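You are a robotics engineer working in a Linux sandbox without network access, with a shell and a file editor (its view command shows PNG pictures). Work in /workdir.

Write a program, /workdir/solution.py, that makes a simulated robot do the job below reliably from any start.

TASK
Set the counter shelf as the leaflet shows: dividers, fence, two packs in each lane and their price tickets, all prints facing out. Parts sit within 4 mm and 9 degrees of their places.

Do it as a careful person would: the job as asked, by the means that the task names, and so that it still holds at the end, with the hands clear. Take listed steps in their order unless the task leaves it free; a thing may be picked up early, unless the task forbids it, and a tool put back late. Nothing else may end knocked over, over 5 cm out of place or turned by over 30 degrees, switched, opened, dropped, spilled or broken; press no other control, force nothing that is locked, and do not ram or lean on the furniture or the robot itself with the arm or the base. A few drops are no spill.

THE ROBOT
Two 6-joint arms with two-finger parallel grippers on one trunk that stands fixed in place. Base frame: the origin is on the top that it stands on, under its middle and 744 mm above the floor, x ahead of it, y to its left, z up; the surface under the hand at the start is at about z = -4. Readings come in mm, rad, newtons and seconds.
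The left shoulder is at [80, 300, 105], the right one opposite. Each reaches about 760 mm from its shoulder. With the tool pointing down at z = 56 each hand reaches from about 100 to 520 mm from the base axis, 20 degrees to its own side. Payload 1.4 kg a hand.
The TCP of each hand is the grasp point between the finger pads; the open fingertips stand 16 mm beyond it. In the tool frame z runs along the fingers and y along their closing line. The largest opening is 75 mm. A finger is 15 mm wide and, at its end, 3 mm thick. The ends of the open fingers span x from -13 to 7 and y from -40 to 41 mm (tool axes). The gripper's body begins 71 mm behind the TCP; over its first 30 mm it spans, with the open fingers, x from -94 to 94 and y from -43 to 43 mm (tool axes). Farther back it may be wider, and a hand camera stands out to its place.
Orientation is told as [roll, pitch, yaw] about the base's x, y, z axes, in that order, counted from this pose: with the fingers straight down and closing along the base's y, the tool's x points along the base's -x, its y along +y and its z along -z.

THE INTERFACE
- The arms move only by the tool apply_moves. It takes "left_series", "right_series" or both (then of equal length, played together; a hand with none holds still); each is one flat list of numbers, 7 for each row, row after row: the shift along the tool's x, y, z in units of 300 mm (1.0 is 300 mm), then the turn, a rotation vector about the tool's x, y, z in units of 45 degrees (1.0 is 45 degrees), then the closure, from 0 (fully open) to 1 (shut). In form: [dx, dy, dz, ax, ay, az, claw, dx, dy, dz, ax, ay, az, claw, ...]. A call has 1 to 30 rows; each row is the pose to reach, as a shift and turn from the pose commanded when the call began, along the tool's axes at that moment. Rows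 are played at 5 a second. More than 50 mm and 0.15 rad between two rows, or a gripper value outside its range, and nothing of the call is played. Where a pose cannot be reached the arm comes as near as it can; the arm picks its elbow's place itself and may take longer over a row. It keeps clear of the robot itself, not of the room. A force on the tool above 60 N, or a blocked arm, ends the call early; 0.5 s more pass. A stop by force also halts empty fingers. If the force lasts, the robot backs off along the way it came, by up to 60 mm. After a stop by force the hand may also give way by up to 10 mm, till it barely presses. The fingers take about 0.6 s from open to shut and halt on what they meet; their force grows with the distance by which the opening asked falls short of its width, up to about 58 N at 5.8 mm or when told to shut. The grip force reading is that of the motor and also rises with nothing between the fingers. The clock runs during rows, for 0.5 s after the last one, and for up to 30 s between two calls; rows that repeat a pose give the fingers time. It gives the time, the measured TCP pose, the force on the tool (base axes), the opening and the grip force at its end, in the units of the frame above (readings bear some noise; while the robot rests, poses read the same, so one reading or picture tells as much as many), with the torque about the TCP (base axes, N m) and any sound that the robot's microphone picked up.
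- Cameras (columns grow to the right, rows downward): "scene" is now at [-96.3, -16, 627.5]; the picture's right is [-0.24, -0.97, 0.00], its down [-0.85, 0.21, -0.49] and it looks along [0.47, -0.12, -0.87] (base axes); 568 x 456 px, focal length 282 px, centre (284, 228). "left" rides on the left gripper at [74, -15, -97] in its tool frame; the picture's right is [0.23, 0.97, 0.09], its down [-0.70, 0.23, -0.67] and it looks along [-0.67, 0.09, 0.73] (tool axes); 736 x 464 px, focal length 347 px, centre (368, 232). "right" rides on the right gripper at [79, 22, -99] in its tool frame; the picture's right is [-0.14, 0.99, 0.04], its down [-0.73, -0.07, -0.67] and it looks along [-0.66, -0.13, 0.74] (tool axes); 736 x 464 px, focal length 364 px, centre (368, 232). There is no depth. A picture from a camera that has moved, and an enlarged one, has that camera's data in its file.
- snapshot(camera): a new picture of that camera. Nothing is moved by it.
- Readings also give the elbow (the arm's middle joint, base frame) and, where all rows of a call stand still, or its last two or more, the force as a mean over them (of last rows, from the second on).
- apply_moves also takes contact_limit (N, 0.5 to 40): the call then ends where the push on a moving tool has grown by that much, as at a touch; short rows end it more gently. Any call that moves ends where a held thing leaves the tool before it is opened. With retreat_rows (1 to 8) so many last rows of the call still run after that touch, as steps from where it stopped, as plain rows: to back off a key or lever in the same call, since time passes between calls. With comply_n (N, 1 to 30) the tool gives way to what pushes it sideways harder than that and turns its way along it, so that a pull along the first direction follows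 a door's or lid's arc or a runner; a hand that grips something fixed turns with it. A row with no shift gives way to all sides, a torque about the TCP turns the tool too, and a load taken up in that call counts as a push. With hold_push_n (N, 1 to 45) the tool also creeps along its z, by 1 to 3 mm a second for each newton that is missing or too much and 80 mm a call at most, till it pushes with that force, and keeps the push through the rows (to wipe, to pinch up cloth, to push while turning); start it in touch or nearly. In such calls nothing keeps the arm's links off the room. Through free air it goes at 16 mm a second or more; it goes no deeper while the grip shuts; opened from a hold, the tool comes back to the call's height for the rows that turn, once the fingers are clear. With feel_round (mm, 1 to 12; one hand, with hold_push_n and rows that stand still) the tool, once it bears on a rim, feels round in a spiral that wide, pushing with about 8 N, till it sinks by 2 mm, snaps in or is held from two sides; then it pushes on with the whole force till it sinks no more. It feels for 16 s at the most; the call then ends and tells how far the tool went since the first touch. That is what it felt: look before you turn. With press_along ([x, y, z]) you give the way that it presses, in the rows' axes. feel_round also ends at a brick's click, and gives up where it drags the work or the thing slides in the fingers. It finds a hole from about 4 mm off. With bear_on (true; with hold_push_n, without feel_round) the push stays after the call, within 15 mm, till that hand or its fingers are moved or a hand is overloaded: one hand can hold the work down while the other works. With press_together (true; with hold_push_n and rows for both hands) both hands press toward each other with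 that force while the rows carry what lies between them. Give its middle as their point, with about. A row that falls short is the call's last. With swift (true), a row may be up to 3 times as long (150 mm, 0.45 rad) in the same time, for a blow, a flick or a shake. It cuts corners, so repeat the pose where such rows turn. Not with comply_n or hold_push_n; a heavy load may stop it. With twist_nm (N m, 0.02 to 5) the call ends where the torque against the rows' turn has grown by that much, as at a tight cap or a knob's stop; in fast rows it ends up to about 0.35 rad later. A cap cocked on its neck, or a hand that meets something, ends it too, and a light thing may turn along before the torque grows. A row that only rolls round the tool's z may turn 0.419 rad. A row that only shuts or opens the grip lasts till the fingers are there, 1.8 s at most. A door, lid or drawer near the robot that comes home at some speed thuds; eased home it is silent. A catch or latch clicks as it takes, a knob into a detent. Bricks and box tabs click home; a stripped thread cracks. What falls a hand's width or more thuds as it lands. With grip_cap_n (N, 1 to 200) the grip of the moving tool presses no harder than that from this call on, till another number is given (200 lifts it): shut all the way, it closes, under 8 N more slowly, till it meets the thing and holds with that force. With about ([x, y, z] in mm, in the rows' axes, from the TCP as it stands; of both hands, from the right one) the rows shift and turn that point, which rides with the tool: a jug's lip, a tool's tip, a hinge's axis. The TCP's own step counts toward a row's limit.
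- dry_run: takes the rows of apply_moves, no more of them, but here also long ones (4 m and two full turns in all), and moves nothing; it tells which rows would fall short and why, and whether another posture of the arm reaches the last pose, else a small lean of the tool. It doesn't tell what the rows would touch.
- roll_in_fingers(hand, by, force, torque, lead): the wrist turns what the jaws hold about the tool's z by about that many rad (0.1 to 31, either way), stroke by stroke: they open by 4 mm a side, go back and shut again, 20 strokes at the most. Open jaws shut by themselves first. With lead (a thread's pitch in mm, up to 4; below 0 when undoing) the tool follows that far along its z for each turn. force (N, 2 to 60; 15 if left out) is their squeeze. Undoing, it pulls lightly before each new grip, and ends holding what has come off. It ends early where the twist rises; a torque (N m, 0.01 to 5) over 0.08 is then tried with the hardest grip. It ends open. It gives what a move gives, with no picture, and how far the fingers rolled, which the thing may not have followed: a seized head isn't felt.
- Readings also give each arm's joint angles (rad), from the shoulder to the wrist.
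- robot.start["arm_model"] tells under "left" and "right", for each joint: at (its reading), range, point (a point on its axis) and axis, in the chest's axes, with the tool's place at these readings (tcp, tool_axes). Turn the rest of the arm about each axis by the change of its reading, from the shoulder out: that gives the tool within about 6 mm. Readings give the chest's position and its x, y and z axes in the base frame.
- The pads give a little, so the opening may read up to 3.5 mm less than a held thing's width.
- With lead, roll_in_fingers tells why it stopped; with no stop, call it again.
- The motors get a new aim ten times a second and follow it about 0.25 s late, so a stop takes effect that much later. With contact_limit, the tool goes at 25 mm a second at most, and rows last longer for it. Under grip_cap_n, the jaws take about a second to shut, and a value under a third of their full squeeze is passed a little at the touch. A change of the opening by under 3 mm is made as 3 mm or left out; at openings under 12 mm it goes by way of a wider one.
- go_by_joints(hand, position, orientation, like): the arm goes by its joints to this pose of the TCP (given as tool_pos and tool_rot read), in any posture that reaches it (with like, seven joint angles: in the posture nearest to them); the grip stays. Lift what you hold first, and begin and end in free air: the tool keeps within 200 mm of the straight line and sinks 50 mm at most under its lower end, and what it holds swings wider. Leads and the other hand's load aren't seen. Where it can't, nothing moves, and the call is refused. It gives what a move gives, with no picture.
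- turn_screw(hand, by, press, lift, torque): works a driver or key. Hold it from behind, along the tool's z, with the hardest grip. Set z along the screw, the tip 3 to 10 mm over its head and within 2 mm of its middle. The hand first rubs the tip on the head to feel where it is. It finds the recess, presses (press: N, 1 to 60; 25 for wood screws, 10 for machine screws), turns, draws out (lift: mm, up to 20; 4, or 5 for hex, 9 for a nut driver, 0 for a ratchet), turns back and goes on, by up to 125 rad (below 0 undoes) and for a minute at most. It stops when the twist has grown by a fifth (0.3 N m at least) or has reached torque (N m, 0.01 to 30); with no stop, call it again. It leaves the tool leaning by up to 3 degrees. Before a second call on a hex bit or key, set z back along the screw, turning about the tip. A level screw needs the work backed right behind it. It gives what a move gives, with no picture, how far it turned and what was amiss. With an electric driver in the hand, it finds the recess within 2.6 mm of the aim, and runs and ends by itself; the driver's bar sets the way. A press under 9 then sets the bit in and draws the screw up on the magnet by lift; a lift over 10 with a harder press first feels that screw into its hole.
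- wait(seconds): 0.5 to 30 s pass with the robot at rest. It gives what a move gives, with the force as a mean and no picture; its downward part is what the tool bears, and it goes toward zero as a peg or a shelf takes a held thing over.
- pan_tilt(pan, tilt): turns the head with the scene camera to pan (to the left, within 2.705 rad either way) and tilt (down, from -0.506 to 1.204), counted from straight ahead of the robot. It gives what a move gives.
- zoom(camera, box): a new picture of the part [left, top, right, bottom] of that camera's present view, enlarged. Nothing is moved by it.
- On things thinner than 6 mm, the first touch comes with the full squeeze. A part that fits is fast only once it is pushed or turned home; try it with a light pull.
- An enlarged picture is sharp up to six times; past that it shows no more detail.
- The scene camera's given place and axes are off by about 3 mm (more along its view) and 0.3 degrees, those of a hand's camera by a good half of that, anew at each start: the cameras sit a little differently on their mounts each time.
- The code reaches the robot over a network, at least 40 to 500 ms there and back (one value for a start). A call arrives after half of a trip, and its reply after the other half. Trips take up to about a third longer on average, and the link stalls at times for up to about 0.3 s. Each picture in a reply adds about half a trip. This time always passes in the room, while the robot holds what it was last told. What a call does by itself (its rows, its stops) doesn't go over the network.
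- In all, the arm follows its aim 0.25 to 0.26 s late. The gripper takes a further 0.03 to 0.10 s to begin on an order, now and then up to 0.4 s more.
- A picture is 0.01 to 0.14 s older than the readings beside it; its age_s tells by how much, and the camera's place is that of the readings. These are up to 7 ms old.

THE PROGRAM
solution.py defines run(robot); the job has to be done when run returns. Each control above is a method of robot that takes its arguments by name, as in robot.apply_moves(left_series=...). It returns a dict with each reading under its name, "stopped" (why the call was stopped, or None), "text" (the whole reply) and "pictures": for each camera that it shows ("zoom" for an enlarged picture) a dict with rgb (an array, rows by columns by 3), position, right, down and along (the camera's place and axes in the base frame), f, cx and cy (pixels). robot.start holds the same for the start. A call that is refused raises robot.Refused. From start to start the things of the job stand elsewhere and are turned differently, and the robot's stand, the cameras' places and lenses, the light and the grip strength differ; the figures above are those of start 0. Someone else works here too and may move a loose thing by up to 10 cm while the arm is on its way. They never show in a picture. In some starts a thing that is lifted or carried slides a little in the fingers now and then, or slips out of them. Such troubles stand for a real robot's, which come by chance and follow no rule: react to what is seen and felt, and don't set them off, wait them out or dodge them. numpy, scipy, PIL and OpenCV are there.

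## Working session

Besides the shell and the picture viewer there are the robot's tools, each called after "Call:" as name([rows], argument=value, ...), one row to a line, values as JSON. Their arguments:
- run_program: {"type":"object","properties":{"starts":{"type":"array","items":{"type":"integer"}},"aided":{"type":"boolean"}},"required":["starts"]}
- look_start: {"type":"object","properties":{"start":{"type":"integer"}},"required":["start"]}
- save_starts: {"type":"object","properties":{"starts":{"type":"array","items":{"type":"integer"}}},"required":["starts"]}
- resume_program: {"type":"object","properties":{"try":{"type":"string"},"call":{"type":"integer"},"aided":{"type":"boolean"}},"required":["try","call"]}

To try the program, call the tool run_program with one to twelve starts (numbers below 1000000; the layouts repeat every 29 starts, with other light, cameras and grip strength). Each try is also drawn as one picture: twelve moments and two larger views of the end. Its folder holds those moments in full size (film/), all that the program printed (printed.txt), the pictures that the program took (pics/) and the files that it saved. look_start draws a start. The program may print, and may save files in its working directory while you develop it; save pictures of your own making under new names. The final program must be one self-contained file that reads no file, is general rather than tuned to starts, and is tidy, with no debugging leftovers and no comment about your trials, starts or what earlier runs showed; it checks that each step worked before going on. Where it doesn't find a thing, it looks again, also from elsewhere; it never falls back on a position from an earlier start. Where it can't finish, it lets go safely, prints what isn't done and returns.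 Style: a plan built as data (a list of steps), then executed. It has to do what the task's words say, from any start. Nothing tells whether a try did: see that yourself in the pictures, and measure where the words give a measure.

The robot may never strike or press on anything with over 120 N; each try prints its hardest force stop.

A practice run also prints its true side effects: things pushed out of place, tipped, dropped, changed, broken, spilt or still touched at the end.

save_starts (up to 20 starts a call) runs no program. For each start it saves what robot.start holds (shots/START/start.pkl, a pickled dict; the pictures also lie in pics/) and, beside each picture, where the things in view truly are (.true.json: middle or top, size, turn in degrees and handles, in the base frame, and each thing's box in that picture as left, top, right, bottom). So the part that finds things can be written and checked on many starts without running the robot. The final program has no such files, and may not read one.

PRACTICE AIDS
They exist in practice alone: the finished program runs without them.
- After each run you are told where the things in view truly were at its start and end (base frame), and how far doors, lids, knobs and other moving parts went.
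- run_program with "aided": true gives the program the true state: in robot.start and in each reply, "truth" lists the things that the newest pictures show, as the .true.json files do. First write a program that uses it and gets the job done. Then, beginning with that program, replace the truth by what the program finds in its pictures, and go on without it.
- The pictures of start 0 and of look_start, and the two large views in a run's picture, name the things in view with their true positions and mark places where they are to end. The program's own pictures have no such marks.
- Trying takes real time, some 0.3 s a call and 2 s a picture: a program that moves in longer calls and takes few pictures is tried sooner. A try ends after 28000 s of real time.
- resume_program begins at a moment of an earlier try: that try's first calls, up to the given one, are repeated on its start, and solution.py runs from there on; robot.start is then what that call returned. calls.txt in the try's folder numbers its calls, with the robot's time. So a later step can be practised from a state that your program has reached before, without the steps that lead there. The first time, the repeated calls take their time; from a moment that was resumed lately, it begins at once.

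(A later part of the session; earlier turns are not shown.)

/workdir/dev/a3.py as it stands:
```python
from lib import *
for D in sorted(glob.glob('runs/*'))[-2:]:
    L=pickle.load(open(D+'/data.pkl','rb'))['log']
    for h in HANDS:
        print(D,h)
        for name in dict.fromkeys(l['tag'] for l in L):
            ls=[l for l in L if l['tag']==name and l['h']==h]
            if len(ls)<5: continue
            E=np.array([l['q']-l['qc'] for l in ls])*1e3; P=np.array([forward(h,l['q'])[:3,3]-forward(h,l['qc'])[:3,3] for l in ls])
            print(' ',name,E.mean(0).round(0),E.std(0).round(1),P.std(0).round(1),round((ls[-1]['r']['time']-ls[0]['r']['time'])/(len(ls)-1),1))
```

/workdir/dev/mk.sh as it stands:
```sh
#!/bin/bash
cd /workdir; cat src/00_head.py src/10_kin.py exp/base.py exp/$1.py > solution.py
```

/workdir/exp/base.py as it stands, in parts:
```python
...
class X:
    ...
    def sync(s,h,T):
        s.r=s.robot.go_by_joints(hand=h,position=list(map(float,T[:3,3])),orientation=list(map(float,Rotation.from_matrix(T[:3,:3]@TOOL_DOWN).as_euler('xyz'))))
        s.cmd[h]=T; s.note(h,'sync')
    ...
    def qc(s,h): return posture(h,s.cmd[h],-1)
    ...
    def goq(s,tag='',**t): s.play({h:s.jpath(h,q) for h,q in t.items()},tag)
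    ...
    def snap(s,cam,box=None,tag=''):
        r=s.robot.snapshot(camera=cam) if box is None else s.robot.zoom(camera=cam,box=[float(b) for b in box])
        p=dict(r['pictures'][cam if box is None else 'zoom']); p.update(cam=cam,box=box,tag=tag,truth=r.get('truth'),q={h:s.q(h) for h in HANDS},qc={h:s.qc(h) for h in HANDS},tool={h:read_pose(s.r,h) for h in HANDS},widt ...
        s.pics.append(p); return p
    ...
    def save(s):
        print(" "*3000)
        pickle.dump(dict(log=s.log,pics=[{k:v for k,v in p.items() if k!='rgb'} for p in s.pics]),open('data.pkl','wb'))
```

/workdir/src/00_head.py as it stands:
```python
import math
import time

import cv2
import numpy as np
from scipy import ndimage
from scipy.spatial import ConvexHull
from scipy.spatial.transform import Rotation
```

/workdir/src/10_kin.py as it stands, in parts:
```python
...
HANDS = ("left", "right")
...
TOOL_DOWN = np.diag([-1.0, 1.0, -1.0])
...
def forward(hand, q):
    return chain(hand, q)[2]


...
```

```bash
cd /workdir; python3 dev/a3.py | sed 's/  */ /g; s/\. / /g; s/\.\]/]/g'
```

```text
runs/009_start16 left
 plain [ 1 3 5 -2 -1 -2] [4.9 7.7 4.7 7 4.1 5.3] [1.9 1.6 2.9] 0.8
 d1_8 [ 0 2 4 -1 0 -1] [2.9 3.7 3 2.8 1.6 2 ] [0.8 1 1.4] 2.6
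 d1.5_8 [-1 2 2 -1 1 -0] [2.7 2.3 4 2.5 1.8 1.9] [0.8 0.8 0.9] 2.6
 d2_8 [-1 1 3 -0 1 0] [2.6 3.3 3.7 2.5 1.7 1.8] [0.7 1 0.9] 2.6
 d3_8 [-0 0 4 -1 -1 -2] [1.8 4.1 5.9 3.5 1.6 3 ] [0.8 0.8 0.7] 2.6
 d1.5_16 [-0 0 4 -0 1 -1] [1 2.8 3.6 3.6 1.3 2.3] [0.4 0.5 1.1] 4.2
 d2_16 [-1 -1 4 0 1 1] [1.9 2.6 3.9 2.9 2.1 2.4] [0.5 0.8 0.9] 4.2
 d3_16 [-1 -0 4 -1 -0 -2] [2.6 4.1 6.7 4.5 2.1 2.8] [0.9 0.9 0.6] 4.2
 e1.5_16 [-2 0 4 -0 2 -1] [1.2 2.4 4.1 3.1 1.6 1.8] [0.6 0.3 0.8] 4.2
 e2_16 [-1 1 4 0 0 -1] [1.8 3.6 4.5 2.6 1.9 1.9] [0.5 0.7 0.7] 4.2
runs/009_start16 right
 plain [-0 3 3 4 -0 1] [4.1 7.5 6.1 6.6 4.4 5.2] [1.6 1.6 3.4] 0.8
 d1_8 [-0 2 2 0 -0 0] [1.7 3.8 3.2 2.4 1.6 1.6] [0.5 0.7 1.5] 2.6
 d1.5_8 [ 1 2 1 0 -2 -2] [1.6 1.9 3.6 3.4 2 2.2] [0.5 0.5 0.7] 2.6
 d2_8 [ 0 0 5 -3 -1 -1] [2.3 2.1 3.8 1.9 2.1 2.4] [0.6 0.8 0.8] 2.6
 d3_8 [ 1 -0 6 -3 -1 -3] [2.3 4.5 6.1 4.1 2.2 2.4] [0.9 0.6 0.8] 2.6
 d1.5_16 [ 1 -1 5 -0 -1 -2] [1.6 1.8 2.6 2.2 1.6 2.2] [0.5 0.6 0.4] 4.2
 d2_16 [ 2 1 3 -1 -2 -1] [2 3.1 3.4 3.2 1.7 2.8] [0.8 0.8 0.9] 4.2
 d3_16 [ 2 1 4 -2 -3 -3] [1.7 3.8 6.7 4.7 1.6 2.7] [0.7 0.6 0.8] 4.2
 e1.5_16 [ 2 1 5 -2 -3 -2] [1.5 2.6 3.8 3.6 1.8 2.4] [0.4 0.6 0.7] 4.2
 e2_16 [ 1 2 6 -3 -2 -4] [1.2 2.7 3.5 2.5 2.6 2.1] [0.4 0.5 0.6] 4.2
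runs/009_start9 left
 plain [ 1 3 0 3 -2 -1] [4.2 7.2 6.1 6.9 4.1 4.6] [1.7 1.7 3.2] 1.2
 d1_8 [-0 2 1 1 0 -0] [1.7 4.4 3 2.8 2.2 1.8] [0.8 0.6 1.6] 2.9
 d1.5_8 [-1 2 3 -0 1 -0] [2 2 4.2 3 1.9 1.8] [0.7 0.6 0.9] 2.9
 d2_8 [-0 2 3 -1 0 -3] [1.4 2.8 5.6 4 1.6 1.8] [0.5 0.5 0.8] 2.9
 d3_8 [ 0 -1 7 -2 -1 -3] [1.8 2.5 5.7 4 1.6 1.8] [0.5 0.6 0.9] 2.9
 d1.5_16 [-2 1 2 1 1 0] [1.5 2.2 2.7 1.9 2.3 2.1] [0.6 0.6 0.8] 4.5
 d2_16 [-1 0 3 2 2 -0] [1.8 2.2 3.7 2.3 1.7 1.9] [0.5 0.6 0.7] 4.5
 d3_16 [-1 -0 3 0 -0 -1] [1.3 1.6 3.5 3.1 1.6 1.8] [0.6 0.4 0.8] 4.5
 e1.5_16 [-1 2 1 2 2 -1] [1.8 2.6 3.6 2.9 1.7 1.8] [0.5 0.6 1 ] 4.5
 e2_16 [-2 1 3 0 1 -2] [1.3 2.8 3.3 3 2.3 1.5] [0.6 0.5 0.9] 4.5
runs/009_start9 right
 plain [-1 7 -1 1 -1 1] [4 7.6 5 6.2 5.8 3.8] [1.6 1.4 3.4] 1.2
 d1_8 [ 1 3 2 0 -1 -1] [1.9 3.6 3.5 2.8 1 2 ] [0.6 0.7 1.4] 2.9
 d1.5_8 [ 0 2 2 -1 -2 -2] [1.7 2.6 3.3 2.7 1.2 2.4] [0.5 0.7 0.7] 2.9
 d2_8 [ 2 1 4 -1 -0 -2] [2.4 2 2.8 2.5 1.8 0.9] [0.6 0.8 0.4] 2.9
 d3_8 [ 2 -0 6 -4 -2 -4] [1.5 2.4 3.6 3.1 2.5 2.1] [0.6 0.5 0.8] 2.9
 d1.5_16 [ 1 -0 4 -0 -1 -2] [1.5 1.7 2.1 2 1.4 1.8] [0.3 0.5 0.3] 4.5
 d2_16 [ 1 1 4 -2 -1 -2] [1.2 2 3.3 2.2 1.1 1.1] [0.5 0.5 0.6] 4.5
 d3_16 [ 2 0 5 -2 -2 -5] [1.3 2.2 3.4 3.3 2.3 2 ] [0.5 0.5 0.6] 4.5
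 e1.5_16 [ 1 2 4 -2 -2 -3] [1.6 1.9 4.8 3.4 1.4 1.3] [0.4 0.6 1 ] 4.5
 e2_16 [ 2 1 5 -2 -2 -5] [1.9 1.7 2.9 2.3 2 1.6] [0.3 0.6 0.8] 4.5
```

```bash
cd /workdir
cat > exp/e4.py <<'E'
def run(robot):
    x=X(robot)
    try:
        for h in HANDS:
            q=x.q(h); q[1]-=.12; x.sync(h,forward(h,q))
        x.goq(None,**{h:[x.qc(h)[0],x.qc(h)[1]-.4,1.25,1.3,0,x.qc(h)[5]] for h in HANDS})
        ready=[0,-0.45,1.5,1.2,0,0]
        x.goq(None,left=ready,right=ready)
        park=[0,-1.15,1.35,0.9,0,0]
        for h in HANDS:
            T=forward(h,park)
            x.r=robot.go_by_joints(hand=h,position=list(map(float,T[:3,3])),orientation=list(map(float,Rotation.from_matrix(T[:3,:3]@TOOL_DOWN).as_euler('xyz'))),like=[0,park[1],0,park[2],park[3],math.pi/2,0])
            print(x.r[h+'_joint angles'],x.r['time'])
        p=x.snap('scene')
        for j in range(4):
            for i in range(4): x.snap('scene',[i*142,j*114,i*142+142,j*114+114],'tile')
    finally: x.save()
E
sed -i 's/print(" "\*3000)/pass/; s/s.note(h,.sync.)/s.note(h,None)/' exp/base.py; dev/mk.sh e4
```

```text
(no output)
```

Call:
run_program(starts=[0,1,2,3,4,5,6,7,8,9,10,11], aided=true)

```text
start 0: the program crashed; ended at 5 s after 5 calls; force stops 0; side effects: none; picture: runs/010_start0/film.png
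truly, at the start (base frame, mm): counter shelf middle [297.0, -155.0, 56.0], turned 176.0 degrees; shelf divider middle [192.0, 202.0, 23.0], turned -93.0 degrees; shelf divider middle [203.0, 166.0, 23.0], turned -94.0 degrees; shelf divider middle [196.0, 133.0, 23.0], turned -89.0 degrees; front fence middle [140.0, -96.0, 17.0], turned -94.0 degrees; tape pack middle [251.0, -270.0, 33.0], turned 116.0 degrees; tape pack middle [66.0, 111.0, 33.0], turned 29.0 degrees; crayon box middle [-25.0, -228.0, 40.0], turned 33.0 degrees; crayon box middle [410.0, -415.0, 40.0], turned 101.0 degrees; yellow price ticket middle [147.0, -311.0, 17.0], turned -98.0 degrees; chalk box middle [231.0, 269.0, 36.0], turned -44.0 degrees; chalk box middle [66.0, -142.0, 36.0], turned 41.0 degrees; glue stick pack middle [293.0, 123.0, 38.0], turned 116.0 degrees; glue stick pack middle [198.0, -506.0, 38.0], turned 161.0 degrees; orange price ticket middle [176.0, -322.0, 17.0], turned 86.0 degrees; tester sign middle [433.0, 383.0, 53.0], turned -94.0 degrees
truly, at the end (base frame, mm): counter shelf middle [297.0, -155.0, 56.0], turned 176.0 degrees; shelf divider middle [192.0, 202.0, 23.0], turned -93.0 degrees; shelf divider middle [203.0, 166.0, 23.0], turned -94.0 degrees; shelf divider middle [196.0, 133.0, 23.0], turned -89.0 degrees; front fence middle [140.0, -96.0, 17.0], turned -94.0 degrees; tape pack middle [251.0, -270.0, 33.0], turned 116.0 degrees; tape pack middle [66.0, 111.0, 33.0], turned 29.0 degrees; red price ticket middle [170.0, -397.0, 17.0], turned -94.0 degrees; crayon box middle [-25.0, -228.0, 40.0], turned 33.0 degrees; crayon box middle [410.0, -415.0, 40.0], turned 101.0 degrees; yellow price ticket middle [147.0, -311.0, 17.0], turned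 -98.0 degrees; chalk box middle [231.0, 269.0, 36.0], turned -44.0 degrees; chalk box middle [66.0, -142.0, 36.0], turned 41.0 degrees; glue stick pack middle [293.0, 123.0, 38.0], turned 116.0 degrees; glue stick pack middle [198.0, -506.0, 38.0], turned 161.0 degrees; orange price ticket middle [176.0, -322.0, 17.0], turned 86.0 degrees
Traceback (most recent call last):
  File "solution.py", line 202, in run
    x.r=robot.go_by_joints(hand=h,position=list(map(float,T[:3,3])),orientation=list(map(float,Rotation.from_matrix(T[:3,:3]@TOOL_DOWN).as_euler('xyz'))),like=[0,park[1],0,park[2],park[3],math.pi/2,0])
        ~~~~~~~~~~~~~~~~~~^^^^^^^^^^^^^^^^^^^^^^^^^^^^^^^^^^^^^^^^^^^^^^^^^^^^^^^^^^^^^^^^^^^^^^^^^^^^^^^^^^^^^^^^^^^^^^^^^^^^^^^^^^^^^^^^^^^^^^^^^^^^^^^^^^^^^^^^^^^^^^^^^^^^^^^^^^^^^^^^^^^^^^^^^^^^^^^
Refused: it found no way there; nothing moved

start 1: the program crashed; ended at 5 s after 5 calls; force stops 0; side effects: none; picture: runs/010_start1/film.png
truly, at the start (base frame, mm): counter shelf middle [345.0, -63.0, 66.0], turned 129.0 degrees; shelf divider middle [191.0, 231.0, 30.0], turned -84.0 degrees; shelf divider middle [205.0, 202.0, 30.0], turned -87.0 degrees; shelf divider middle [202.0, 162.0, 30.0], turned -91.0 degrees; front fence middle [189.0, -67.0, 24.0], turned -84.0 degrees; tape pack middle [243.0, -467.0, 40.0], turned -40.0 degrees; tape pack middle [346.0, -390.0, 40.0], turned 125.0 degrees; red price ticket middle [267.0, -279.0, 24.0], turned 96.0 degrees; crayon box middle [260.0, 356.0, 48.0], turned -76.0 degrees; crayon box middle [393.0, 164.0, 48.0], turned -61.0 degrees; yellow price ticket middle [229.0, -277.0, 24.0], turned -70.0 degrees; chalk box middle [456.0, -416.0, 44.0], turned 70.0 degrees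; chalk box middle [295.0, 192.0, 44.0], turned 162.0 degrees; blue price ticket middle [256.0, -372.0, 24.0], turned 98.0 degrees; glue stick pack middle [410.0, 266.0, 46.0], turned 112.0 degrees; glue stick pack middle [484.0, -248.0, 46.0], turned -80.0 degrees
truly, at the end (base frame, mm): counter shelf middle [345.0, -63.0, 66.0], turned 129.0 degrees; shelf divider middle [191.0, 231.0, 30.0], turned -84.0 degrees; shelf divider middle [205.0, 202.0, 30.0], turned -87.0 degrees; shelf divider middle [202.0, 162.0, 30.0], turned -91.0 degrees; front fence middle [189.0, -67.0, 24.0], turned -84.0 degrees; tape pack middle [243.0, -467.0, 40.0], turned -40.0 degrees; tape pack middle [346.0, -390.0, 40.0], turned 125.0 degrees; red price ticket middle [267.0, -279.0, 24.0], turned 96.0 degrees; crayon box middle [260.0, 356.0, 48.0], turned -76.0 degrees; crayon box middle [393.0, 164.0, 48.0], turned -61.0 degrees; yellow price ticket middle [229.0, -277.0, 24.0], turned -70.0 degrees; chalk box middle [456.0, -416.0, 44.0], turned 70.0 degrees; chalk box middle [295.0, 192.0, 44.0], turned 162.0 degrees; blue price ticket middle [256.0, -372.0, 24.0], turned 98.0 degrees; glue stick pack middle [410.0, 266.0, 46.0], turned 112.0 degrees; glue stick pack middle [484.0, -248.0, 46.0], turned -80.0 degrees
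Traceback (most recent call last):
  File "solution.py", line 202, in run
    x.r=robot.go_by_joints(hand=h,position=list(map(float,T[:3,3])),orientation=list(map(float,Rotation.from_matrix(T[:3,:3]@TOOL_DOWN).as_euler('xyz'))),like=[0,park[1],0,park[2],park[3],math.pi/2,0])
        ~~~~~~~~~~~~~~~~~~^^^^^^^^^^^^^^^^^^^^^^^^^^^^^^^^^^^^^^^^^^^^^^^^^^^^^^^^^^^^^^^^^^^^^^^^^^^^^^^^^^^^^^^^^^^^^^^^^^^^^^^^^^^^^^^^^^^^^^^^^^^^^^^^^^^^^^^^^^^^^^^^^^^^^^^^^^^^^^^^^^^^^^^^^^^^^^^
Refused: it found no way there; nothing moved

start 2: the program crashed; ended at 6 s after 5 calls; force stops 0; side effects: none; picture: runs/010_start2/film.png
truly, at the start (base frame, mm): counter shelf middle [367.0, -149.0, 52.0], turned 103.0 degrees; shelf divider middle [238.0, 159.0, 19.0], turned -79.0 degrees; shelf divider middle [229.0, 131.0, 19.0], turned -72.0 degrees; shelf divider middle [239.0, 82.0, 19.0], turned -79.0 degrees; front fence middle [246.0, -138.0, 14.0], turned -79.0 degrees; tape pack middle [405.0, -384.0, 29.0], turned -163.0 degrees; tape pack middle [293.0, 209.0, 29.0], turned -30.0 degrees; red price ticket middle [296.0, -363.0, 14.0], turned -79.0 degrees; crayon box middle [488.0, -96.0, 36.0], turned -179.0 degrees; crayon box middle [332.0, 301.0, 36.0], turned -20.0 degrees; yellow price ticket middle [339.0, -347.0, 14.0], turned 101.0 degrees; chalk box middle [218.0, -375.0, 32.0], turned 5.0 degrees; chalk box middle [231.0, 280.0, 32.0], turned 151.0 degrees; blue price ticket middle [355.0, -425.0, 14.0], turned 100.0 degrees; glue stick pack middle [492.0, -179.0, 34.0], turned -136.0 degrees; glue stick pack middle [225.0, -500.0, 34.0], turned -133.0 degrees
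truly, at the end (base frame, mm): counter shelf middle [367.0, -149.0, 52.0], turned 103.0 degrees; shelf divider middle [238.0, 159.0, 19.0], turned -79.0 degrees; shelf divider middle [229.0, 131.0, 19.0], turned -72.0 degrees; shelf divider middle [239.0, 82.0, 19.0], turned -79.0 degrees; front fence middle [246.0, -138.0, 14.0], turned -79.0 degrees; tape pack middle [405.0, -384.0, 29.0], turned -163.0 degrees; tape pack middle [293.0, 209.0, 29.0], turned -30.0 degrees; red price ticket middle [296.0, -363.0, 14.0], turned -79.0 degrees; crayon box middle [488.0, -96.0, 36.0], turned -179.0 degrees; crayon box middle [332.0, 301.0, 36.0], turned -20.0 degrees; yellow price ticket middle [339.0, -347.0, 14.0], turned 101.0 degrees; chalk box middle [218.0, -375.0, 32.0], turned 5.0 degrees; chalk box middle [231.0, 280.0, 32.0], turned 151.0 degrees; blue price ticket middle [355.0, -425.0, 14.0], turned 100.0 degrees; glue stick pack middle [492.0, -179.0, 34.0], turned -136.0 degrees; glue stick pack middle [225.0, -500.0, 34.0], turned -133.0 degrees
Traceback (most recent call last):
  File "solution.py", line 202, in run
    x.r=robot.go_by_joints(hand=h,position=list(map(float,T[:3,3])),orientation=list(map(float,Rotation.from_matrix(T[:3,:3]@TOOL_DOWN).as_euler('xyz'))),like=[0,park[1],0,park[2],park[3],math.pi/2,0])
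        ~~~~~~~~~~~~~~~~~~^^^^^^^^^^^^^^^^^^^^^^^^^^^^^^^^^^^^^^^^^^^^^^^^^^^^^^^^^^^^^^^^^^^^^^^^^^^^^^^^^^^^^^^^^^^^^^^^^^^^^^^^^^^^^^^^^^^^^^^^^^^^^^^^^^^^^^^^^^^^^^^^^^^^^^^^^^^^^^^^^^^^^^^^^^^^^^^
Refused: it found no way there; nothing moved

start 3: the program crashed; ended at 5 s after 5 calls; force stops 0; side effects: none; picture: runs/010_start3/film.png
truly, at the start (base frame, mm): counter shelf middle [290.0, -272.0, 58.0], turned -99.0 degrees; shelf divider middle [223.0, -5.0, 22.0], turned -93.0 degrees; shelf divider middle [221.0, -46.0, 22.0], turned -93.0 degrees; shelf divider middle [216.0, -76.0, 22.0], turned -96.0 degrees; front fence middle [174.0, -299.0, 15.0], turned -93.0 degrees; tape pack middle [439.0, -139.0, 32.0], turned 68.0 degrees; tape pack middle [203.0, 47.0, 32.0], turned -157.0 degrees; red price ticket middle [175.0, -609.0, 15.0], turned -101.0 degrees; crayon box middle [412.0, -364.0, 40.0], turned -149.0 degrees; crayon box middle [85.0, -577.0, 40.0], turned 87.0 degrees; yellow price ticket middle [196.0, -608.0, 15.0], turned -103.0 degrees; chalk box middle [355.0, -541.0, 36.0], turned -159.0 degrees; chalk box middle [368.0, -46.0, 36.0], turned 149.0 degrees; blue price ticket middle [218.0, -520.0, 15.0], turned -93.0 degrees; glue stick pack middle [245.0, -676.0, 38.0], turned 44.0 degrees; glue stick pack middle [35.0, -489.0, 38.0], turned 102.0 degrees
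truly, at the end (base frame, mm): counter shelf middle [290.0, -272.0, 58.0], turned -99.0 degrees; shelf divider middle [223.0, -5.0, 22.0], turned -93.0 degrees; shelf divider middle [221.0, -46.0, 22.0], turned -93.0 degrees; shelf divider middle [216.0, -76.0, 22.0], turned -96.0 degrees; front fence middle [174.0, -299.0, 15.0], turned -93.0 degrees; tape pack middle [439.0, -139.0, 32.0], turned 68.0 degrees; tape pack middle [203.0, 47.0, 32.0], turned -157.0 degrees; red price ticket middle [175.0, -609.0, 15.0], turned -101.0 degrees; crayon box middle [412.0, -364.0, 40.0], turned -149.0 degrees; crayon box middle [85.0, -577.0, 40.0], turned 87.0 degrees; yellow price ticket middle [196.0, -608.0, 15.0], turned -103.0 degrees; chalk box middle [355.0, -541.0, 36.0], turned -159.0 degrees; chalk box middle [368.0, -46.0, 36.0], turned 149.0 degrees; blue price ticket middle [218.0, -520.0, 15.0], turned -93.0 degrees; glue stick pack middle [245.0, -676.0, 38.0], turned 44.0 degrees; orange price ticket middle [184.0, -510.0, 15.0], turned -100.0 degrees
Traceback (most recent call last):
  File "solution.py", line 202, in run
    x.r=robot.go_by_joints(hand=h,position=list(map(float,T[:3,3])),orientation=list(map(float,Rotation.from_matrix(T[:3,:3]@TOOL_DOWN).as_euler('xyz'))),like=[0,park[1],0,park[2],park[3],math.pi/2,0])
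        ~~~~~~~~~~~~~~~~~~^^^^^^^^^^^^^^^^^^^^^^^^^^^^^^^^^^^^^^^^^^^^^^^^^^^^^^^^^^^^^^^^^^^^^^^^^^^^^^^^^^^^^^^^^^^^^^^^^^^^^^^^^^^^^^^^^^^^^^^^^^^^^^^^^^^^^^^^^^^^^^^^^^^^^^^^^^^^^^^^^^^^^^^^^^^^^^^
Refused: it found no way there; nothing moved

start 4: the program crashed; ended at 5 s after 5 calls; force stops 0; side effects: none; picture: runs/010_start4/film.png
truly, at the start (base frame, mm): counter shelf middle [329.0, 58.0, 68.0], turned 88.0 degrees; shelf divider middle [243.0, 346.0, 30.0], turned -93.0 degrees; shelf divider middle [233.0, 309.0, 30.0], turned -85.0 degrees; front fence middle [197.0, 83.0, 24.0], turned -93.0 degrees; tape pack middle [420.0, 305.0, 41.0], turned 124.0 degrees; tape pack middle [155.0, 464.0, 41.0], turned 147.0 degrees; red price ticket middle [248.0, -215.0, 24.0], turned -90.0 degrees; crayon box middle [433.0, -117.0, 50.0], turned 124.0 degrees; crayon box middle [348.0, -212.0, 50.0], turned -14.0 degrees; yellow price ticket middle [242.0, -137.0, 24.0], turned -93.0 degrees; chalk box middle [337.0, 316.0, 45.0], turned -97.0 degrees; chalk box middle [459.0, 168.0, 45.0], turned 29.0 degrees; blue price ticket middle [186.0, -220.0, 24.0], turned 87.0 degrees; glue stick pack middle [136.0, -59.0, 48.0], turned 86.0 degrees; glue stick pack middle [219.0, -66.0, 48.0], turned -8.0 degrees; orange price ticket middle [190.0, -134.0, 24.0], turned 87.0 degrees
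truly, at the end (base frame, mm): counter shelf middle [329.0, 58.0, 68.0], turned 88.0 degrees; shelf divider middle [244.0, 391.0, 30.0], turned -87.0 degrees; shelf divider middle [243.0, 346.0, 30.0], turned -93.0 degrees; shelf divider middle [233.0, 309.0, 30.0], turned -85.0 degrees; front fence middle [197.0, 83.0, 24.0], turned -93.0 degrees; tape pack middle [420.0, 305.0, 41.0], turned 124.0 degrees; tape pack middle [155.0, 464.0, 41.0], turned 147.0 degrees; red price ticket middle [248.0, -215.0, 24.0], turned -90.0 degrees; crayon box middle [433.0, -117.0, 50.0], turned 124.0 degrees; crayon box middle [348.0, -212.0, 50.0], turned -14.0 degrees; yellow price ticket middle [242.0, -137.0, 24.0], turned -93.0 degrees; chalk box middle [337.0, 316.0, 45.0], turned -97.0 degrees; chalk box middle [459.0, 168.0, 45.0], turned 29.0 degrees; blue price ticket middle [186.0, -220.0, 24.0], turned 87.0 degrees; glue stick pack middle [136.0, -59.0, 48.0], turned 86.0 degrees; glue stick pack middle [219.0, -66.0, 48.0], turned -8.0 degrees
Traceback (most recent call last):
  File "solution.py", line 202, in run
    x.r=robot.go_by_joints(hand=h,position=list(map(float,T[:3,3])),orientation=list(map(float,Rotation.from_matrix(T[:3,:3]@TOOL_DOWN).as_euler('xyz'))),like=[0,park[1],0,park[2],park[3],math.pi/2,0])
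        ~~~~~~~~~~~~~~~~~~^^^^^^^^^^^^^^^^^^^^^^^^^^^^^^^^^^^^^^^^^^^^^^^^^^^^^^^^^^^^^^^^^^^^^^^^^^^^^^^^^^^^^^^^^^^^^^^^^^^^^^^^^^^^^^^^^^^^^^^^^^^^^^^^^^^^^^^^^^^^^^^^^^^^^^^^^^^^^^^^^^^^^^^^^^^^^^^
Refused: it found no way there; nothing moved

start 5: the program crashed; ended at 5 s after 5 calls; force stops 0; side effects: none; picture: runs/010_start5/film.png
truly, at the start (base frame, mm): counter shelf middle [372.0, 165.0, 58.0], turned -89.0 degrees; shelf divider middle [286.0, 426.0, 23.0], turned -95.0 degrees; shelf divider middle [252.0, 388.0, 23.0], turned -89.0 degrees; shelf divider middle [257.0, 352.0, 23.0], turned -82.0 degrees; front fence middle [225.0, 125.0, 17.0], turned -93.0 degrees; tape pack middle [329.0, -282.0, 33.0], turned 137.0 degrees; tape pack middle [107.0, -5.0, 33.0], turned -57.0 degrees; red price ticket middle [268.0, -98.0, 17.0], turned -93.0 degrees; crayon box middle [169.0, 406.0, 41.0], turned 61.0 degrees; crayon box middle [515.0, -240.0, 41.0], turned -140.0 degrees; yellow price ticket middle [254.0, -186.0, 17.0], turned -87.0 degrees; chalk box middle [173.0, 229.0, 37.0], turned -3.0 degrees; chalk box middle [491.0, 68.0, 37.0], turned -170.0 degrees; blue price ticket middle [232.0, -93.0, 17.0], turned -100.0 degrees; glue stick pack middle [403.0, 512.0, 39.0], turned -1.0 degrees; glue stick pack middle [482.0, -161.0, 39.0], turned 156.0 degrees
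truly, at the end (base frame, mm): counter shelf middle [372.0, 165.0, 58.0], turned -89.0 degrees; shelf divider middle [286.0, 426.0, 23.0], turned -95.0 degrees; shelf divider middle [252.0, 388.0, 23.0], turned -89.0 degrees; shelf divider middle [257.0, 352.0, 23.0], turned -82.0 degrees; front fence middle [225.0, 125.0, 17.0], turned -93.0 degrees; tape pack middle [329.0, -282.0, 33.0], turned 137.0 degrees; tape pack middle [107.0, -5.0, 33.0], turned -57.0 degrees; red price ticket middle [268.0, -98.0, 17.0], turned -93.0 degrees; crayon box middle [169.0, 406.0, 41.0], turned 61.0 degrees; crayon box middle [515.0, -240.0, 41.0], turned -140.0 degrees; yellow price ticket middle [254.0, -186.0, 17.0], turned -87.0 degrees; chalk box middle [173.0, 229.0, 37.0], turned -3.0 degrees; chalk box middle [491.0, 68.0, 37.0], turned -170.0 degrees; blue price ticket middle [232.0, -93.0, 17.0], turned -100.0 degrees; glue stick pack middle [403.0, 512.0, 39.0], turned -1.0 degrees; glue stick pack middle [482.0, -161.0, 39.0], turned 156.0 degrees
Traceback (most recent call last):
  File "solution.py", line 202, in run
    x.r=robot.go_by_joints(hand=h,position=list(map(float,T[:3,3])),orientation=list(map(float,Rotation.from_matrix(T[:3,:3]@TOOL_DOWN).as_euler('xyz'))),like=[0,park[1],0,park[2],park[3],math.pi/2,0])
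        ~~~~~~~~~~~~~~~~~~^^^^^^^^^^^^^^^^^^^^^^^^^^^^^^^^^^^^^^^^^^^^^^^^^^^^^^^^^^^^^^^^^^^^^^^^^^^^^^^^^^^^^^^^^^^^^^^^^^^^^^^^^^^^^^^^^^^^^^^^^^^^^^^^^^^^^^^^^^^^^^^^^^^^^^^^^^^^^^^^^^^^^^^^^^^^^^^
Refused: it found no way there; nothing moved

start 6: the program crashed; ended at 5 s after 5 calls; force stops 0; side effects: none; picture: runs/010_start6/film.png
truly, at the start (base frame, mm): counter shelf middle [301.0, -35.0, 63.0], turned -97.0 degrees; shelf divider middle [250.0, 266.0, 28.0], turned -97.0 degrees; shelf divider middle [232.0, 240.0, 28.0], turned -86.0 degrees; shelf divider middle [249.0, 184.0, 28.0], turned -97.0 degrees; front fence middle [181.0, -24.0, 22.0], turned -97.0 degrees; tape pack middle [3.0, -126.0, 38.0], turned -103.0 degrees; tape pack middle [332.0, -415.0, 38.0], turned 94.0 degrees; red price ticket middle [174.0, -324.0, 22.0], turned 77.0 degrees; crayon box middle [502.0, 265.0, 46.0], turned 57.0 degrees; crayon box middle [417.0, -41.0, 46.0], turned 92.0 degrees; yellow price ticket middle [175.0, -237.0, 22.0], turned -103.0 degrees; chalk box middle [380.0, 265.0, 42.0], turned -121.0 degrees; chalk box middle [355.0, 152.0, 42.0], turned 150.0 degrees; blue price ticket middle [201.0, -328.0, 22.0], turned 83.0 degrees; glue stick pack middle [412.0, -162.0, 44.0], turned -140.0 degrees; glue stick pack middle [313.0, -256.0, 44.0], turned -128.0 degrees
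truly, at the end (base frame, mm): counter shelf middle [301.0, -35.0, 63.0], turned -97.0 degrees; shelf divider middle [250.0, 266.0, 28.0], turned -97.0 degrees; shelf divider middle [232.0, 240.0, 28.0], turned -86.0 degrees; shelf divider middle [249.0, 184.0, 28.0], turned -97.0 degrees; front fence middle [181.0, -24.0, 22.0], turned -97.0 degrees; tape pack middle [3.0, -126.0, 38.0], turned -103.0 degrees; tape pack middle [332.0, -415.0, 38.0], turned 94.0 degrees; red price ticket middle [174.0, -324.0, 22.0], turned 77.0 degrees; crayon box middle [502.0, 265.0, 46.0], turned 57.0 degrees; crayon box middle [417.0, -41.0, 46.0], turned 92.0 degrees; yellow price ticket middle [175.0, -237.0, 22.0], turned -103.0 degrees; chalk box middle [380.0, 265.0, 42.0], turned -121.0 degrees; chalk box middle [355.0, 152.0, 42.0], turned 150.0 degrees; blue price ticket middle [201.0, -328.0, 22.0], turned 83.0 degrees; glue stick pack middle [412.0, -162.0, 44.0], turned -140.0 degrees; glue stick pack middle [313.0, -256.0, 44.0], turned -128.0 degrees
Traceback (most recent call last):
  File "solution.py", line 202, in run
    x.r=robot.go_by_joints(hand=h,position=list(map(float,T[:3,3])),orientation=list(map(float,Rotation.from_matrix(T[:3,:3]@TOOL_DOWN).as_euler('xyz'))),like=[0,park[1],0,park[2],park[3],math.pi/2,0])
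        ~~~~~~~~~~~~~~~~~~^^^^^^^^^^^^^^^^^^^^^^^^^^^^^^^^^^^^^^^^^^^^^^^^^^^^^^^^^^^^^^^^^^^^^^^^^^^^^^^^^^^^^^^^^^^^^^^^^^^^^^^^^^^^^^^^^^^^^^^^^^^^^^^^^^^^^^^^^^^^^^^^^^^^^^^^^^^^^^^^^^^^^^^^^^^^^^^
Refused: it found no way there; nothing moved

start 7: the program crashed; ended at 5 s after 5 calls; force stops 0; side effects: none; picture: runs/010_start7/film.png
truly, at the start (base frame, mm): counter shelf middle [325.0, -63.0, 63.0], turned -79.0 degrees; shelf divider middle [171.0, 179.0, 26.0], turned -79.0 degrees; shelf divider middle [206.0, 141.0, 26.0], turned -76.0 degrees; shelf divider middle [199.0, 115.0, 26.0], turned -80.0 degrees; front fence middle [217.0, -115.0, 19.0], turned -82.0 degrees; tape pack middle [429.0, 35.0, 36.0], turned 113.0 degrees; tape pack middle [623.0, -364.0, 36.0], turned 11.0 degrees; red price ticket middle [295.0, -305.0, 19.0], turned -80.0 degrees; crayon box middle [408.0, 153.0, 45.0], turned -106.0 degrees; yellow price ticket middle [309.0, -389.0, 19.0], turned 100.0 degrees; chalk box middle [86.0, 158.0, 41.0], turned 94.0 degrees; chalk box middle [296.0, 135.0, 41.0], turned 23.0 degrees; blue price ticket middle [279.0, -400.0, 19.0], turned 82.0 degrees; glue stick pack middle [315.0, 328.0, 43.0], turned 71.0 degrees; glue stick pack middle [439.0, -458.0, 43.0], turned -67.0 degrees; orange price ticket middle [262.0, -304.0, 19.0], turned -75.0 degrees
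truly, at the end (base frame, mm): counter shelf middle [325.0, -63.0, 63.0], turned -79.0 degrees; shelf divider middle [171.0, 179.0, 26.0], turned -79.0 degrees; shelf divider middle [206.0, 141.0, 26.0], turned -76.0 degrees; shelf divider middle [199.0, 115.0, 26.0], turned -80.0 degrees; front fence middle [217.0, -115.0, 19.0], turned -82.0 degrees; tape pack middle [429.0, 35.0, 36.0], turned 113.0 degrees; tape pack middle [623.0, -364.0, 36.0], turned 11.0 degrees; red price ticket middle [295.0, -305.0, 19.0], turned -80.0 degrees; crayon box middle [320.0, -523.0, 45.0], turned 134.0 degrees; crayon box middle [408.0, 153.0, 45.0], turned -106.0 degrees; yellow price ticket middle [309.0, -389.0, 19.0], turned 100.0 degrees; chalk box middle [86.0, 158.0, 41.0], turned 94.0 degrees; chalk box middle [296.0, 135.0, 41.0], turned 23.0 degrees; blue price ticket middle [279.0, -400.0, 19.0], turned 82.0 degrees; glue stick pack middle [315.0, 328.0, 43.0], turned 71.0 degrees; glue stick pack middle [439.0, -458.0, 43.0], turned -67.0 degrees
Traceback (most recent call last):
  File "solution.py", line 202, in run
    x.r=robot.go_by_joints(hand=h,position=list(map(float,T[:3,3])),orientation=list(map(float,Rotation.from_matrix(T[:3,:3]@TOOL_DOWN).as_euler('xyz'))),like=[0,park[1],0,park[2],park[3],math.pi/2,0])
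        ~~~~~~~~~~~~~~~~~~^^^^^^^^^^^^^^^^^^^^^^^^^^^^^^^^^^^^^^^^^^^^^^^^^^^^^^^^^^^^^^^^^^^^^^^^^^^^^^^^^^^^^^^^^^^^^^^^^^^^^^^^^^^^^^^^^^^^^^^^^^^^^^^^^^^^^^^^^^^^^^^^^^^^^^^^^^^^^^^^^^^^^^^^^^^^^^^
Refused: it found no way there; nothing moved

start 8: the program crashed; ended at 7 s after 5 calls; force stops 0; side effects: none; picture: runs/010_start8/film.png
truly, at the start (base frame, mm): counter shelf middle [343.0, 172.0, 52.0], turned -107.0 degrees; shelf divider middle [202.0, 457.0, 20.0], turned -85.0 degrees; shelf divider middle [215.0, 420.0, 20.0], turned -85.0 degrees; shelf divider middle [225.0, 373.0, 20.0], turned -77.0 degrees; front fence middle [205.0, 175.0, 14.0], turned -82.0 degrees; tape pack middle [437.0, -210.0, 29.0], turned -38.0 degrees; tape pack middle [433.0, 6.0, 29.0], turned 49.0 degrees; red price ticket middle [269.0, -62.0, 14.0], turned -83.0 degrees; crayon box middle [367.0, 517.0, 36.0], turned 19.0 degrees; crayon box middle [134.0, -148.0, 36.0], turned -140.0 degrees; yellow price ticket middle [236.0, -61.0, 14.0], turned -100.0 degrees; chalk box middle [295.0, 419.0, 33.0], turned -129.0 degrees; chalk box middle [227.0, 540.0, 33.0], turned 123.0 degrees; blue price ticket middle [222.0, -138.0, 14.0], turned 92.0 degrees; glue stick pack middle [74.0, 461.0, 35.0], turned -45.0 degrees; glue stick pack middle [142.0, -53.0, 35.0], turned -177.0 degrees
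truly, at the end (base frame, mm): counter shelf middle [343.0, 172.0, 52.0], turned -107.0 degrees; shelf divider middle [202.0, 457.0, 20.0], turned -85.0 degrees; shelf divider middle [215.0, 420.0, 20.0], turned -85.0 degrees; shelf divider middle [225.0, 373.0, 20.0], turned -77.0 degrees; front fence middle [205.0, 175.0, 14.0], turned -82.0 degrees; tape pack middle [437.0, -210.0, 29.0], turned -38.0 degrees; tape pack middle [433.0, 6.0, 29.0], turned 49.0 degrees; red price ticket middle [269.0, -62.0, 14.0], turned -83.0 degrees; crayon box middle [367.0, 517.0, 36.0], turned 19.0 degrees; crayon box middle [134.0, -148.0, 36.0], turned -140.0 degrees; yellow price ticket middle [236.0, -61.0, 14.0], turned -100.0 degrees; chalk box middle [295.0, 419.0, 33.0], turned -129.0 degrees; chalk box middle [227.0, 540.0, 33.0], turned 123.0 degrees; blue price ticket middle [222.0, -138.0, 14.0], turned 92.0 degrees; glue stick pack middle [142.0, -53.0, 35.0], turned -177.0 degrees; orange price ticket middle [265.0, -127.0, 14.0], turned 92.0 degrees
Traceback (most recent call last):
  File "solution.py", line 202, in run
    x.r=robot.go_by_joints(hand=h,position=list(map(float,T[:3,3])),orientation=list(map(float,Rotation.from_matrix(T[:3,:3]@TOOL_DOWN).as_euler('xyz'))),like=[0,park[1],0,park[2],park[3],math.pi/2,0])
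        ~~~~~~~~~~~~~~~~~~^^^^^^^^^^^^^^^^^^^^^^^^^^^^^^^^^^^^^^^^^^^^^^^^^^^^^^^^^^^^^^^^^^^^^^^^^^^^^^^^^^^^^^^^^^^^^^^^^^^^^^^^^^^^^^^^^^^^^^^^^^^^^^^^^^^^^^^^^^^^^^^^^^^^^^^^^^^^^^^^^^^^^^^^^^^^^^^
Refused: it found no way there; nothing moved

start 9: the program crashed; ended at 6 s after 5 calls; force stops 0; side effects: none; picture: runs/010_start9/film.png
truly, at the start (base frame, mm): counter shelf middle [335.0, -23.0, 62.0], turned -95.0 degrees; shelf divider middle [276.0, 288.0, 27.0], turned -90.0 degrees; shelf divider middle [265.0, 246.0, 27.0], turned -96.0 degrees; shelf divider middle [266.0, 223.0, 27.0], turned -92.0 degrees; front fence middle [222.0, 10.0, 21.0], turned -92.0 degrees; tape pack middle [157.0, 104.0, 37.0], turned -153.0 degrees; tape pack middle [437.0, -260.0, 37.0], turned 141.0 degrees; red price ticket middle [228.0, -291.0, 21.0], turned -82.0 degrees; crayon box middle [493.0, 145.0, 45.0], turned -103.0 degrees; crayon box middle [330.0, -345.0, 45.0], turned -101.0 degrees; yellow price ticket middle [276.0, -225.0, 21.0], turned -92.0 degrees; chalk box middle [370.0, 405.0, 41.0], turned -169.0 degrees; chalk box middle [308.0, 348.0, 41.0], turned 25.0 degrees; blue price ticket middle [239.0, -206.0, 21.0], turned -104.0 degrees; glue stick pack middle [472.0, -67.0, 43.0], turned -81.0 degrees; glue stick pack middle [143.0, -28.0, 43.0], turned -178.0 degrees
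truly, at the end (base frame, mm): counter shelf middle [335.0, -23.0, 62.0], turned -95.0 degrees; shelf divider middle [276.0, 288.0, 27.0], turned -90.0 degrees; shelf divider middle [265.0, 246.0, 27.0], turned -96.0 degrees; shelf divider middle [266.0, 223.0, 27.0], turned -92.0 degrees; front fence middle [222.0, 10.0, 21.0], turned -92.0 degrees; tape pack middle [157.0, 104.0, 37.0], turned -153.0 degrees; tape pack middle [437.0, -260.0, 37.0], turned 141.0 degrees; red price ticket middle [228.0, -291.0, 21.0], turned -82.0 degrees; crayon box middle [493.0, 145.0, 45.0], turned -103.0 degrees; crayon box middle [330.0, -345.0, 45.0], turned -101.0 degrees; yellow price ticket middle [276.0, -225.0, 21.0], turned -92.0 degrees; chalk box middle [370.0, 405.0, 41.0], turned -169.0 degrees; chalk box middle [308.0, 348.0, 41.0], turned 25.0 degrees; blue price ticket middle [239.0, -206.0, 21.0], turned -104.0 degrees; glue stick pack middle [472.0, -67.0, 43.0], turned -81.0 degrees; glue stick pack middle [143.0, -28.0, 43.0], turned -178.0 degrees
Traceback (most recent call last):
  File "solution.py", line 202, in run
    x.r=robot.go_by_joints(hand=h,position=list(map(float,T[:3,3])),orientation=list(map(float,Rotation.from_matrix(T[:3,:3]@TOOL_DOWN).as_euler('xyz'))),like=[0,park[1],0,park[2],park[3],math.pi/2,0])
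        ~~~~~~~~~~~~~~~~~~^^^^^^^^^^^^^^^^^^^^^^^^^^^^^^^^^^^^^^^^^^^^^^^^^^^^^^^^^^^^^^^^^^^^^^^^^^^^^^^^^^^^^^^^^^^^^^^^^^^^^^^^^^^^^^^^^^^^^^^^^^^^^^^^^^^^^^^^^^^^^^^^^^^^^^^^^^^^^^^^^^^^^^^^^^^^^^^
Refused: it found no way there; nothing moved

start 10: the program crashed; ended at 6 s after 5 calls; force stops 0; side effects: none; picture: runs/010_start10/film.png
truly, at the start (base frame, mm): counter shelf middle [374.0, -24.0, 52.0], turned -64.0 degrees; shelf divider middle [217.0, 176.0, 18.0], turned -90.0 degrees; shelf divider middle [219.0, 149.0, 18.0], turned -84.0 degrees; shelf divider middle [226.0, 123.0, 18.0], turned -78.0 degrees; front fence middle [239.0, -97.0, 12.0], turned -78.0 degrees; tape pack middle [425.0, 272.0, 28.0], turned 118.0 degrees; tape pack middle [416.0, 178.0, 28.0], turned -104.0 degrees; red price ticket middle [338.0, -302.0, 12.0], turned -78.0 degrees; crayon box middle [510.0, -359.0, 35.0], turned -37.0 degrees; yellow price ticket middle [355.0, -376.0, 12.0], turned 102.0 degrees; chalk box middle [324.0, 264.0, 32.0], turned -108.0 degrees; chalk box middle [601.0, -307.0, 32.0], turned -145.0 degrees; blue price ticket middle [306.0, -310.0, 12.0], turned 109.0 degrees; glue stick pack middle [401.0, -264.0, 33.0], turned 157.0 degrees; glue stick pack middle [153.0, 242.0, 33.0], turned 151.0 degrees; orange price ticket middle [325.0, -387.0, 12.0], turned -64.0 degrees
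truly, at the end (base frame, mm): counter shelf middle [374.0, -24.0, 52.0], turned -64.0 degrees; shelf divider middle [217.0, 176.0, 18.0], turned -90.0 degrees; shelf divider middle [219.0, 149.0, 18.0], turned -84.0 degrees; shelf divider middle [226.0, 123.0, 18.0], turned -78.0 degrees; front fence middle [239.0, -97.0, 12.0], turned -78.0 degrees; tape pack middle [425.0, 272.0, 28.0], turned 118.0 degrees; tape pack middle [416.0, 178.0, 28.0], turned -104.0 degrees; red price ticket middle [338.0, -302.0, 12.0], turned -78.0 degrees; crayon box middle [334.0, -517.0, 35.0], turned 172.0 degrees; crayon box middle [510.0, -359.0, 35.0], turned -37.0 degrees; yellow price ticket middle [355.0, -376.0, 12.0], turned 102.0 degrees; chalk box middle [324.0, 264.0, 32.0], turned -108.0 degrees; chalk box middle [601.0, -307.0, 32.0], turned -145.0 degrees; blue price ticket middle [306.0, -310.0, 12.0], turned 109.0 degrees; glue stick pack middle [401.0, -264.0, 33.0], turned 157.0 degrees; glue stick pack middle [153.0, 242.0, 33.0], turned 151.0 degrees
Traceback (most recent call last):
  File "solution.py", line 202, in run
    x.r=robot.go_by_joints(hand=h,position=list(map(float,T[:3,3])),orientation=list(map(float,Rotation.from_matrix(T[:3,:3]@TOOL_DOWN).as_euler('xyz'))),like=[0,park[1],0,park[2],park[3],math.pi/2,0])
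        ~~~~~~~~~~~~~~~~~~^^^^^^^^^^^^^^^^^^^^^^^^^^^^^^^^^^^^^^^^^^^^^^^^^^^^^^^^^^^^^^^^^^^^^^^^^^^^^^^^^^^^^^^^^^^^^^^^^^^^^^^^^^^^^^^^^^^^^^^^^^^^^^^^^^^^^^^^^^^^^^^^^^^^^^^^^^^^^^^^^^^^^^^^^^^^^^^
Refused: it found no way there; nothing moved

start 11: the program crashed; ended at 7 s after 5 calls; force stops 0; side effects: none; picture: runs/010_start11/film.png
truly, at the start (base frame, mm): counter shelf middle [317.0, -259.0, 60.0], turned -85.0 degrees; shelf divider middle [207.0, 25.0, 24.0], turned -70.0 degrees; shelf divider middle [228.0, -14.0, 24.0], turned -89.0 degrees; shelf divider middle [220.0, -79.0, 24.0], turned -83.0 degrees; front fence middle [216.0, -283.0, 18.0], turned -85.0 degrees; tape pack middle [479.0, -406.0, 34.0], turned -49.0 degrees; tape pack middle [444.0, -265.0, 34.0], turned 116.0 degrees; red price ticket middle [252.0, -499.0, 18.0], turned 96.0 degrees; crayon box middle [169.0, -395.0, 43.0], turned 81.0 degrees; crayon box middle [144.0, -550.0, 43.0], turned -96.0 degrees; yellow price ticket middle [268.0, -571.0, 18.0], turned 94.0 degrees; chalk box middle [409.0, -29.0, 38.0], turned 179.0 degrees; chalk box middle [453.0, 73.0, 38.0], turned 29.0 degrees; blue price ticket middle [299.0, -589.0, 18.0], turned 96.0 degrees; glue stick pack middle [129.0, -133.0, 41.0], turned 160.0 degrees; orange price ticket middle [290.0, -496.0, 18.0], turned 95.0 degrees
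truly, at the end (base frame, mm): counter shelf middle [317.0, -259.0, 60.0], turned -85.0 degrees; shelf divider middle [207.0, 25.0, 24.0], turned -70.0 degrees; shelf divider middle [228.0, -14.0, 24.0], turned -89.0 degrees; shelf divider middle [220.0, -79.0, 24.0], turned -83.0 degrees; front fence middle [216.0, -283.0, 18.0], turned -85.0 degrees; tape pack middle [479.0, -406.0, 34.0], turned -49.0 degrees; tape pack middle [444.0, -265.0, 34.0], turned 116.0 degrees; red price ticket middle [252.0, -499.0, 18.0], turned 96.0 degrees; crayon box middle [169.0, -395.0, 43.0], turned 81.0 degrees; crayon box middle [144.0, -550.0, 43.0], turned -96.0 degrees; yellow price ticket middle [268.0, -571.0, 18.0], turned 94.0 degrees; chalk box middle [409.0, -29.0, 38.0], turned 179.0 degrees; chalk box middle [453.0, 73.0, 38.0], turned 29.0 degrees; blue price ticket middle [299.0, -589.0, 18.0], turned 96.0 degrees; glue stick pack middle [129.0, -133.0, 41.0], turned 160.0 degrees; glue stick pack middle [322.0, -680.0, 41.0], turned -29.0 degrees
Traceback (most recent call last):
  File "solution.py", line 202, in run
    x.r=robot.go_by_joints(hand=h,position=list(map(float,T[:3,3])),orientation=list(map(float,Rotation.from_matrix(T[:3,:3]@TOOL_DOWN).as_euler('xyz'))),like=[0,park[1],0,park[2],park[3],math.pi/2,0])
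        ~~~~~~~~~~~~~~~~~~^^^^^^^^^^^^^^^^^^^^^^^^^^^^^^^^^^^^^^^^^^^^^^^^^^^^^^^^^^^^^^^^^^^^^^^^^^^^^^^^^^^^^^^^^^^^^^^^^^^^^^^^^^^^^^^^^^^^^^^^^^^^^^^^^^^^^^^^^^^^^^^^^^^^^^^^^^^^^^^^^^^^^^^^^^^^^^^
Refused: it found no way there; nothing moved
```

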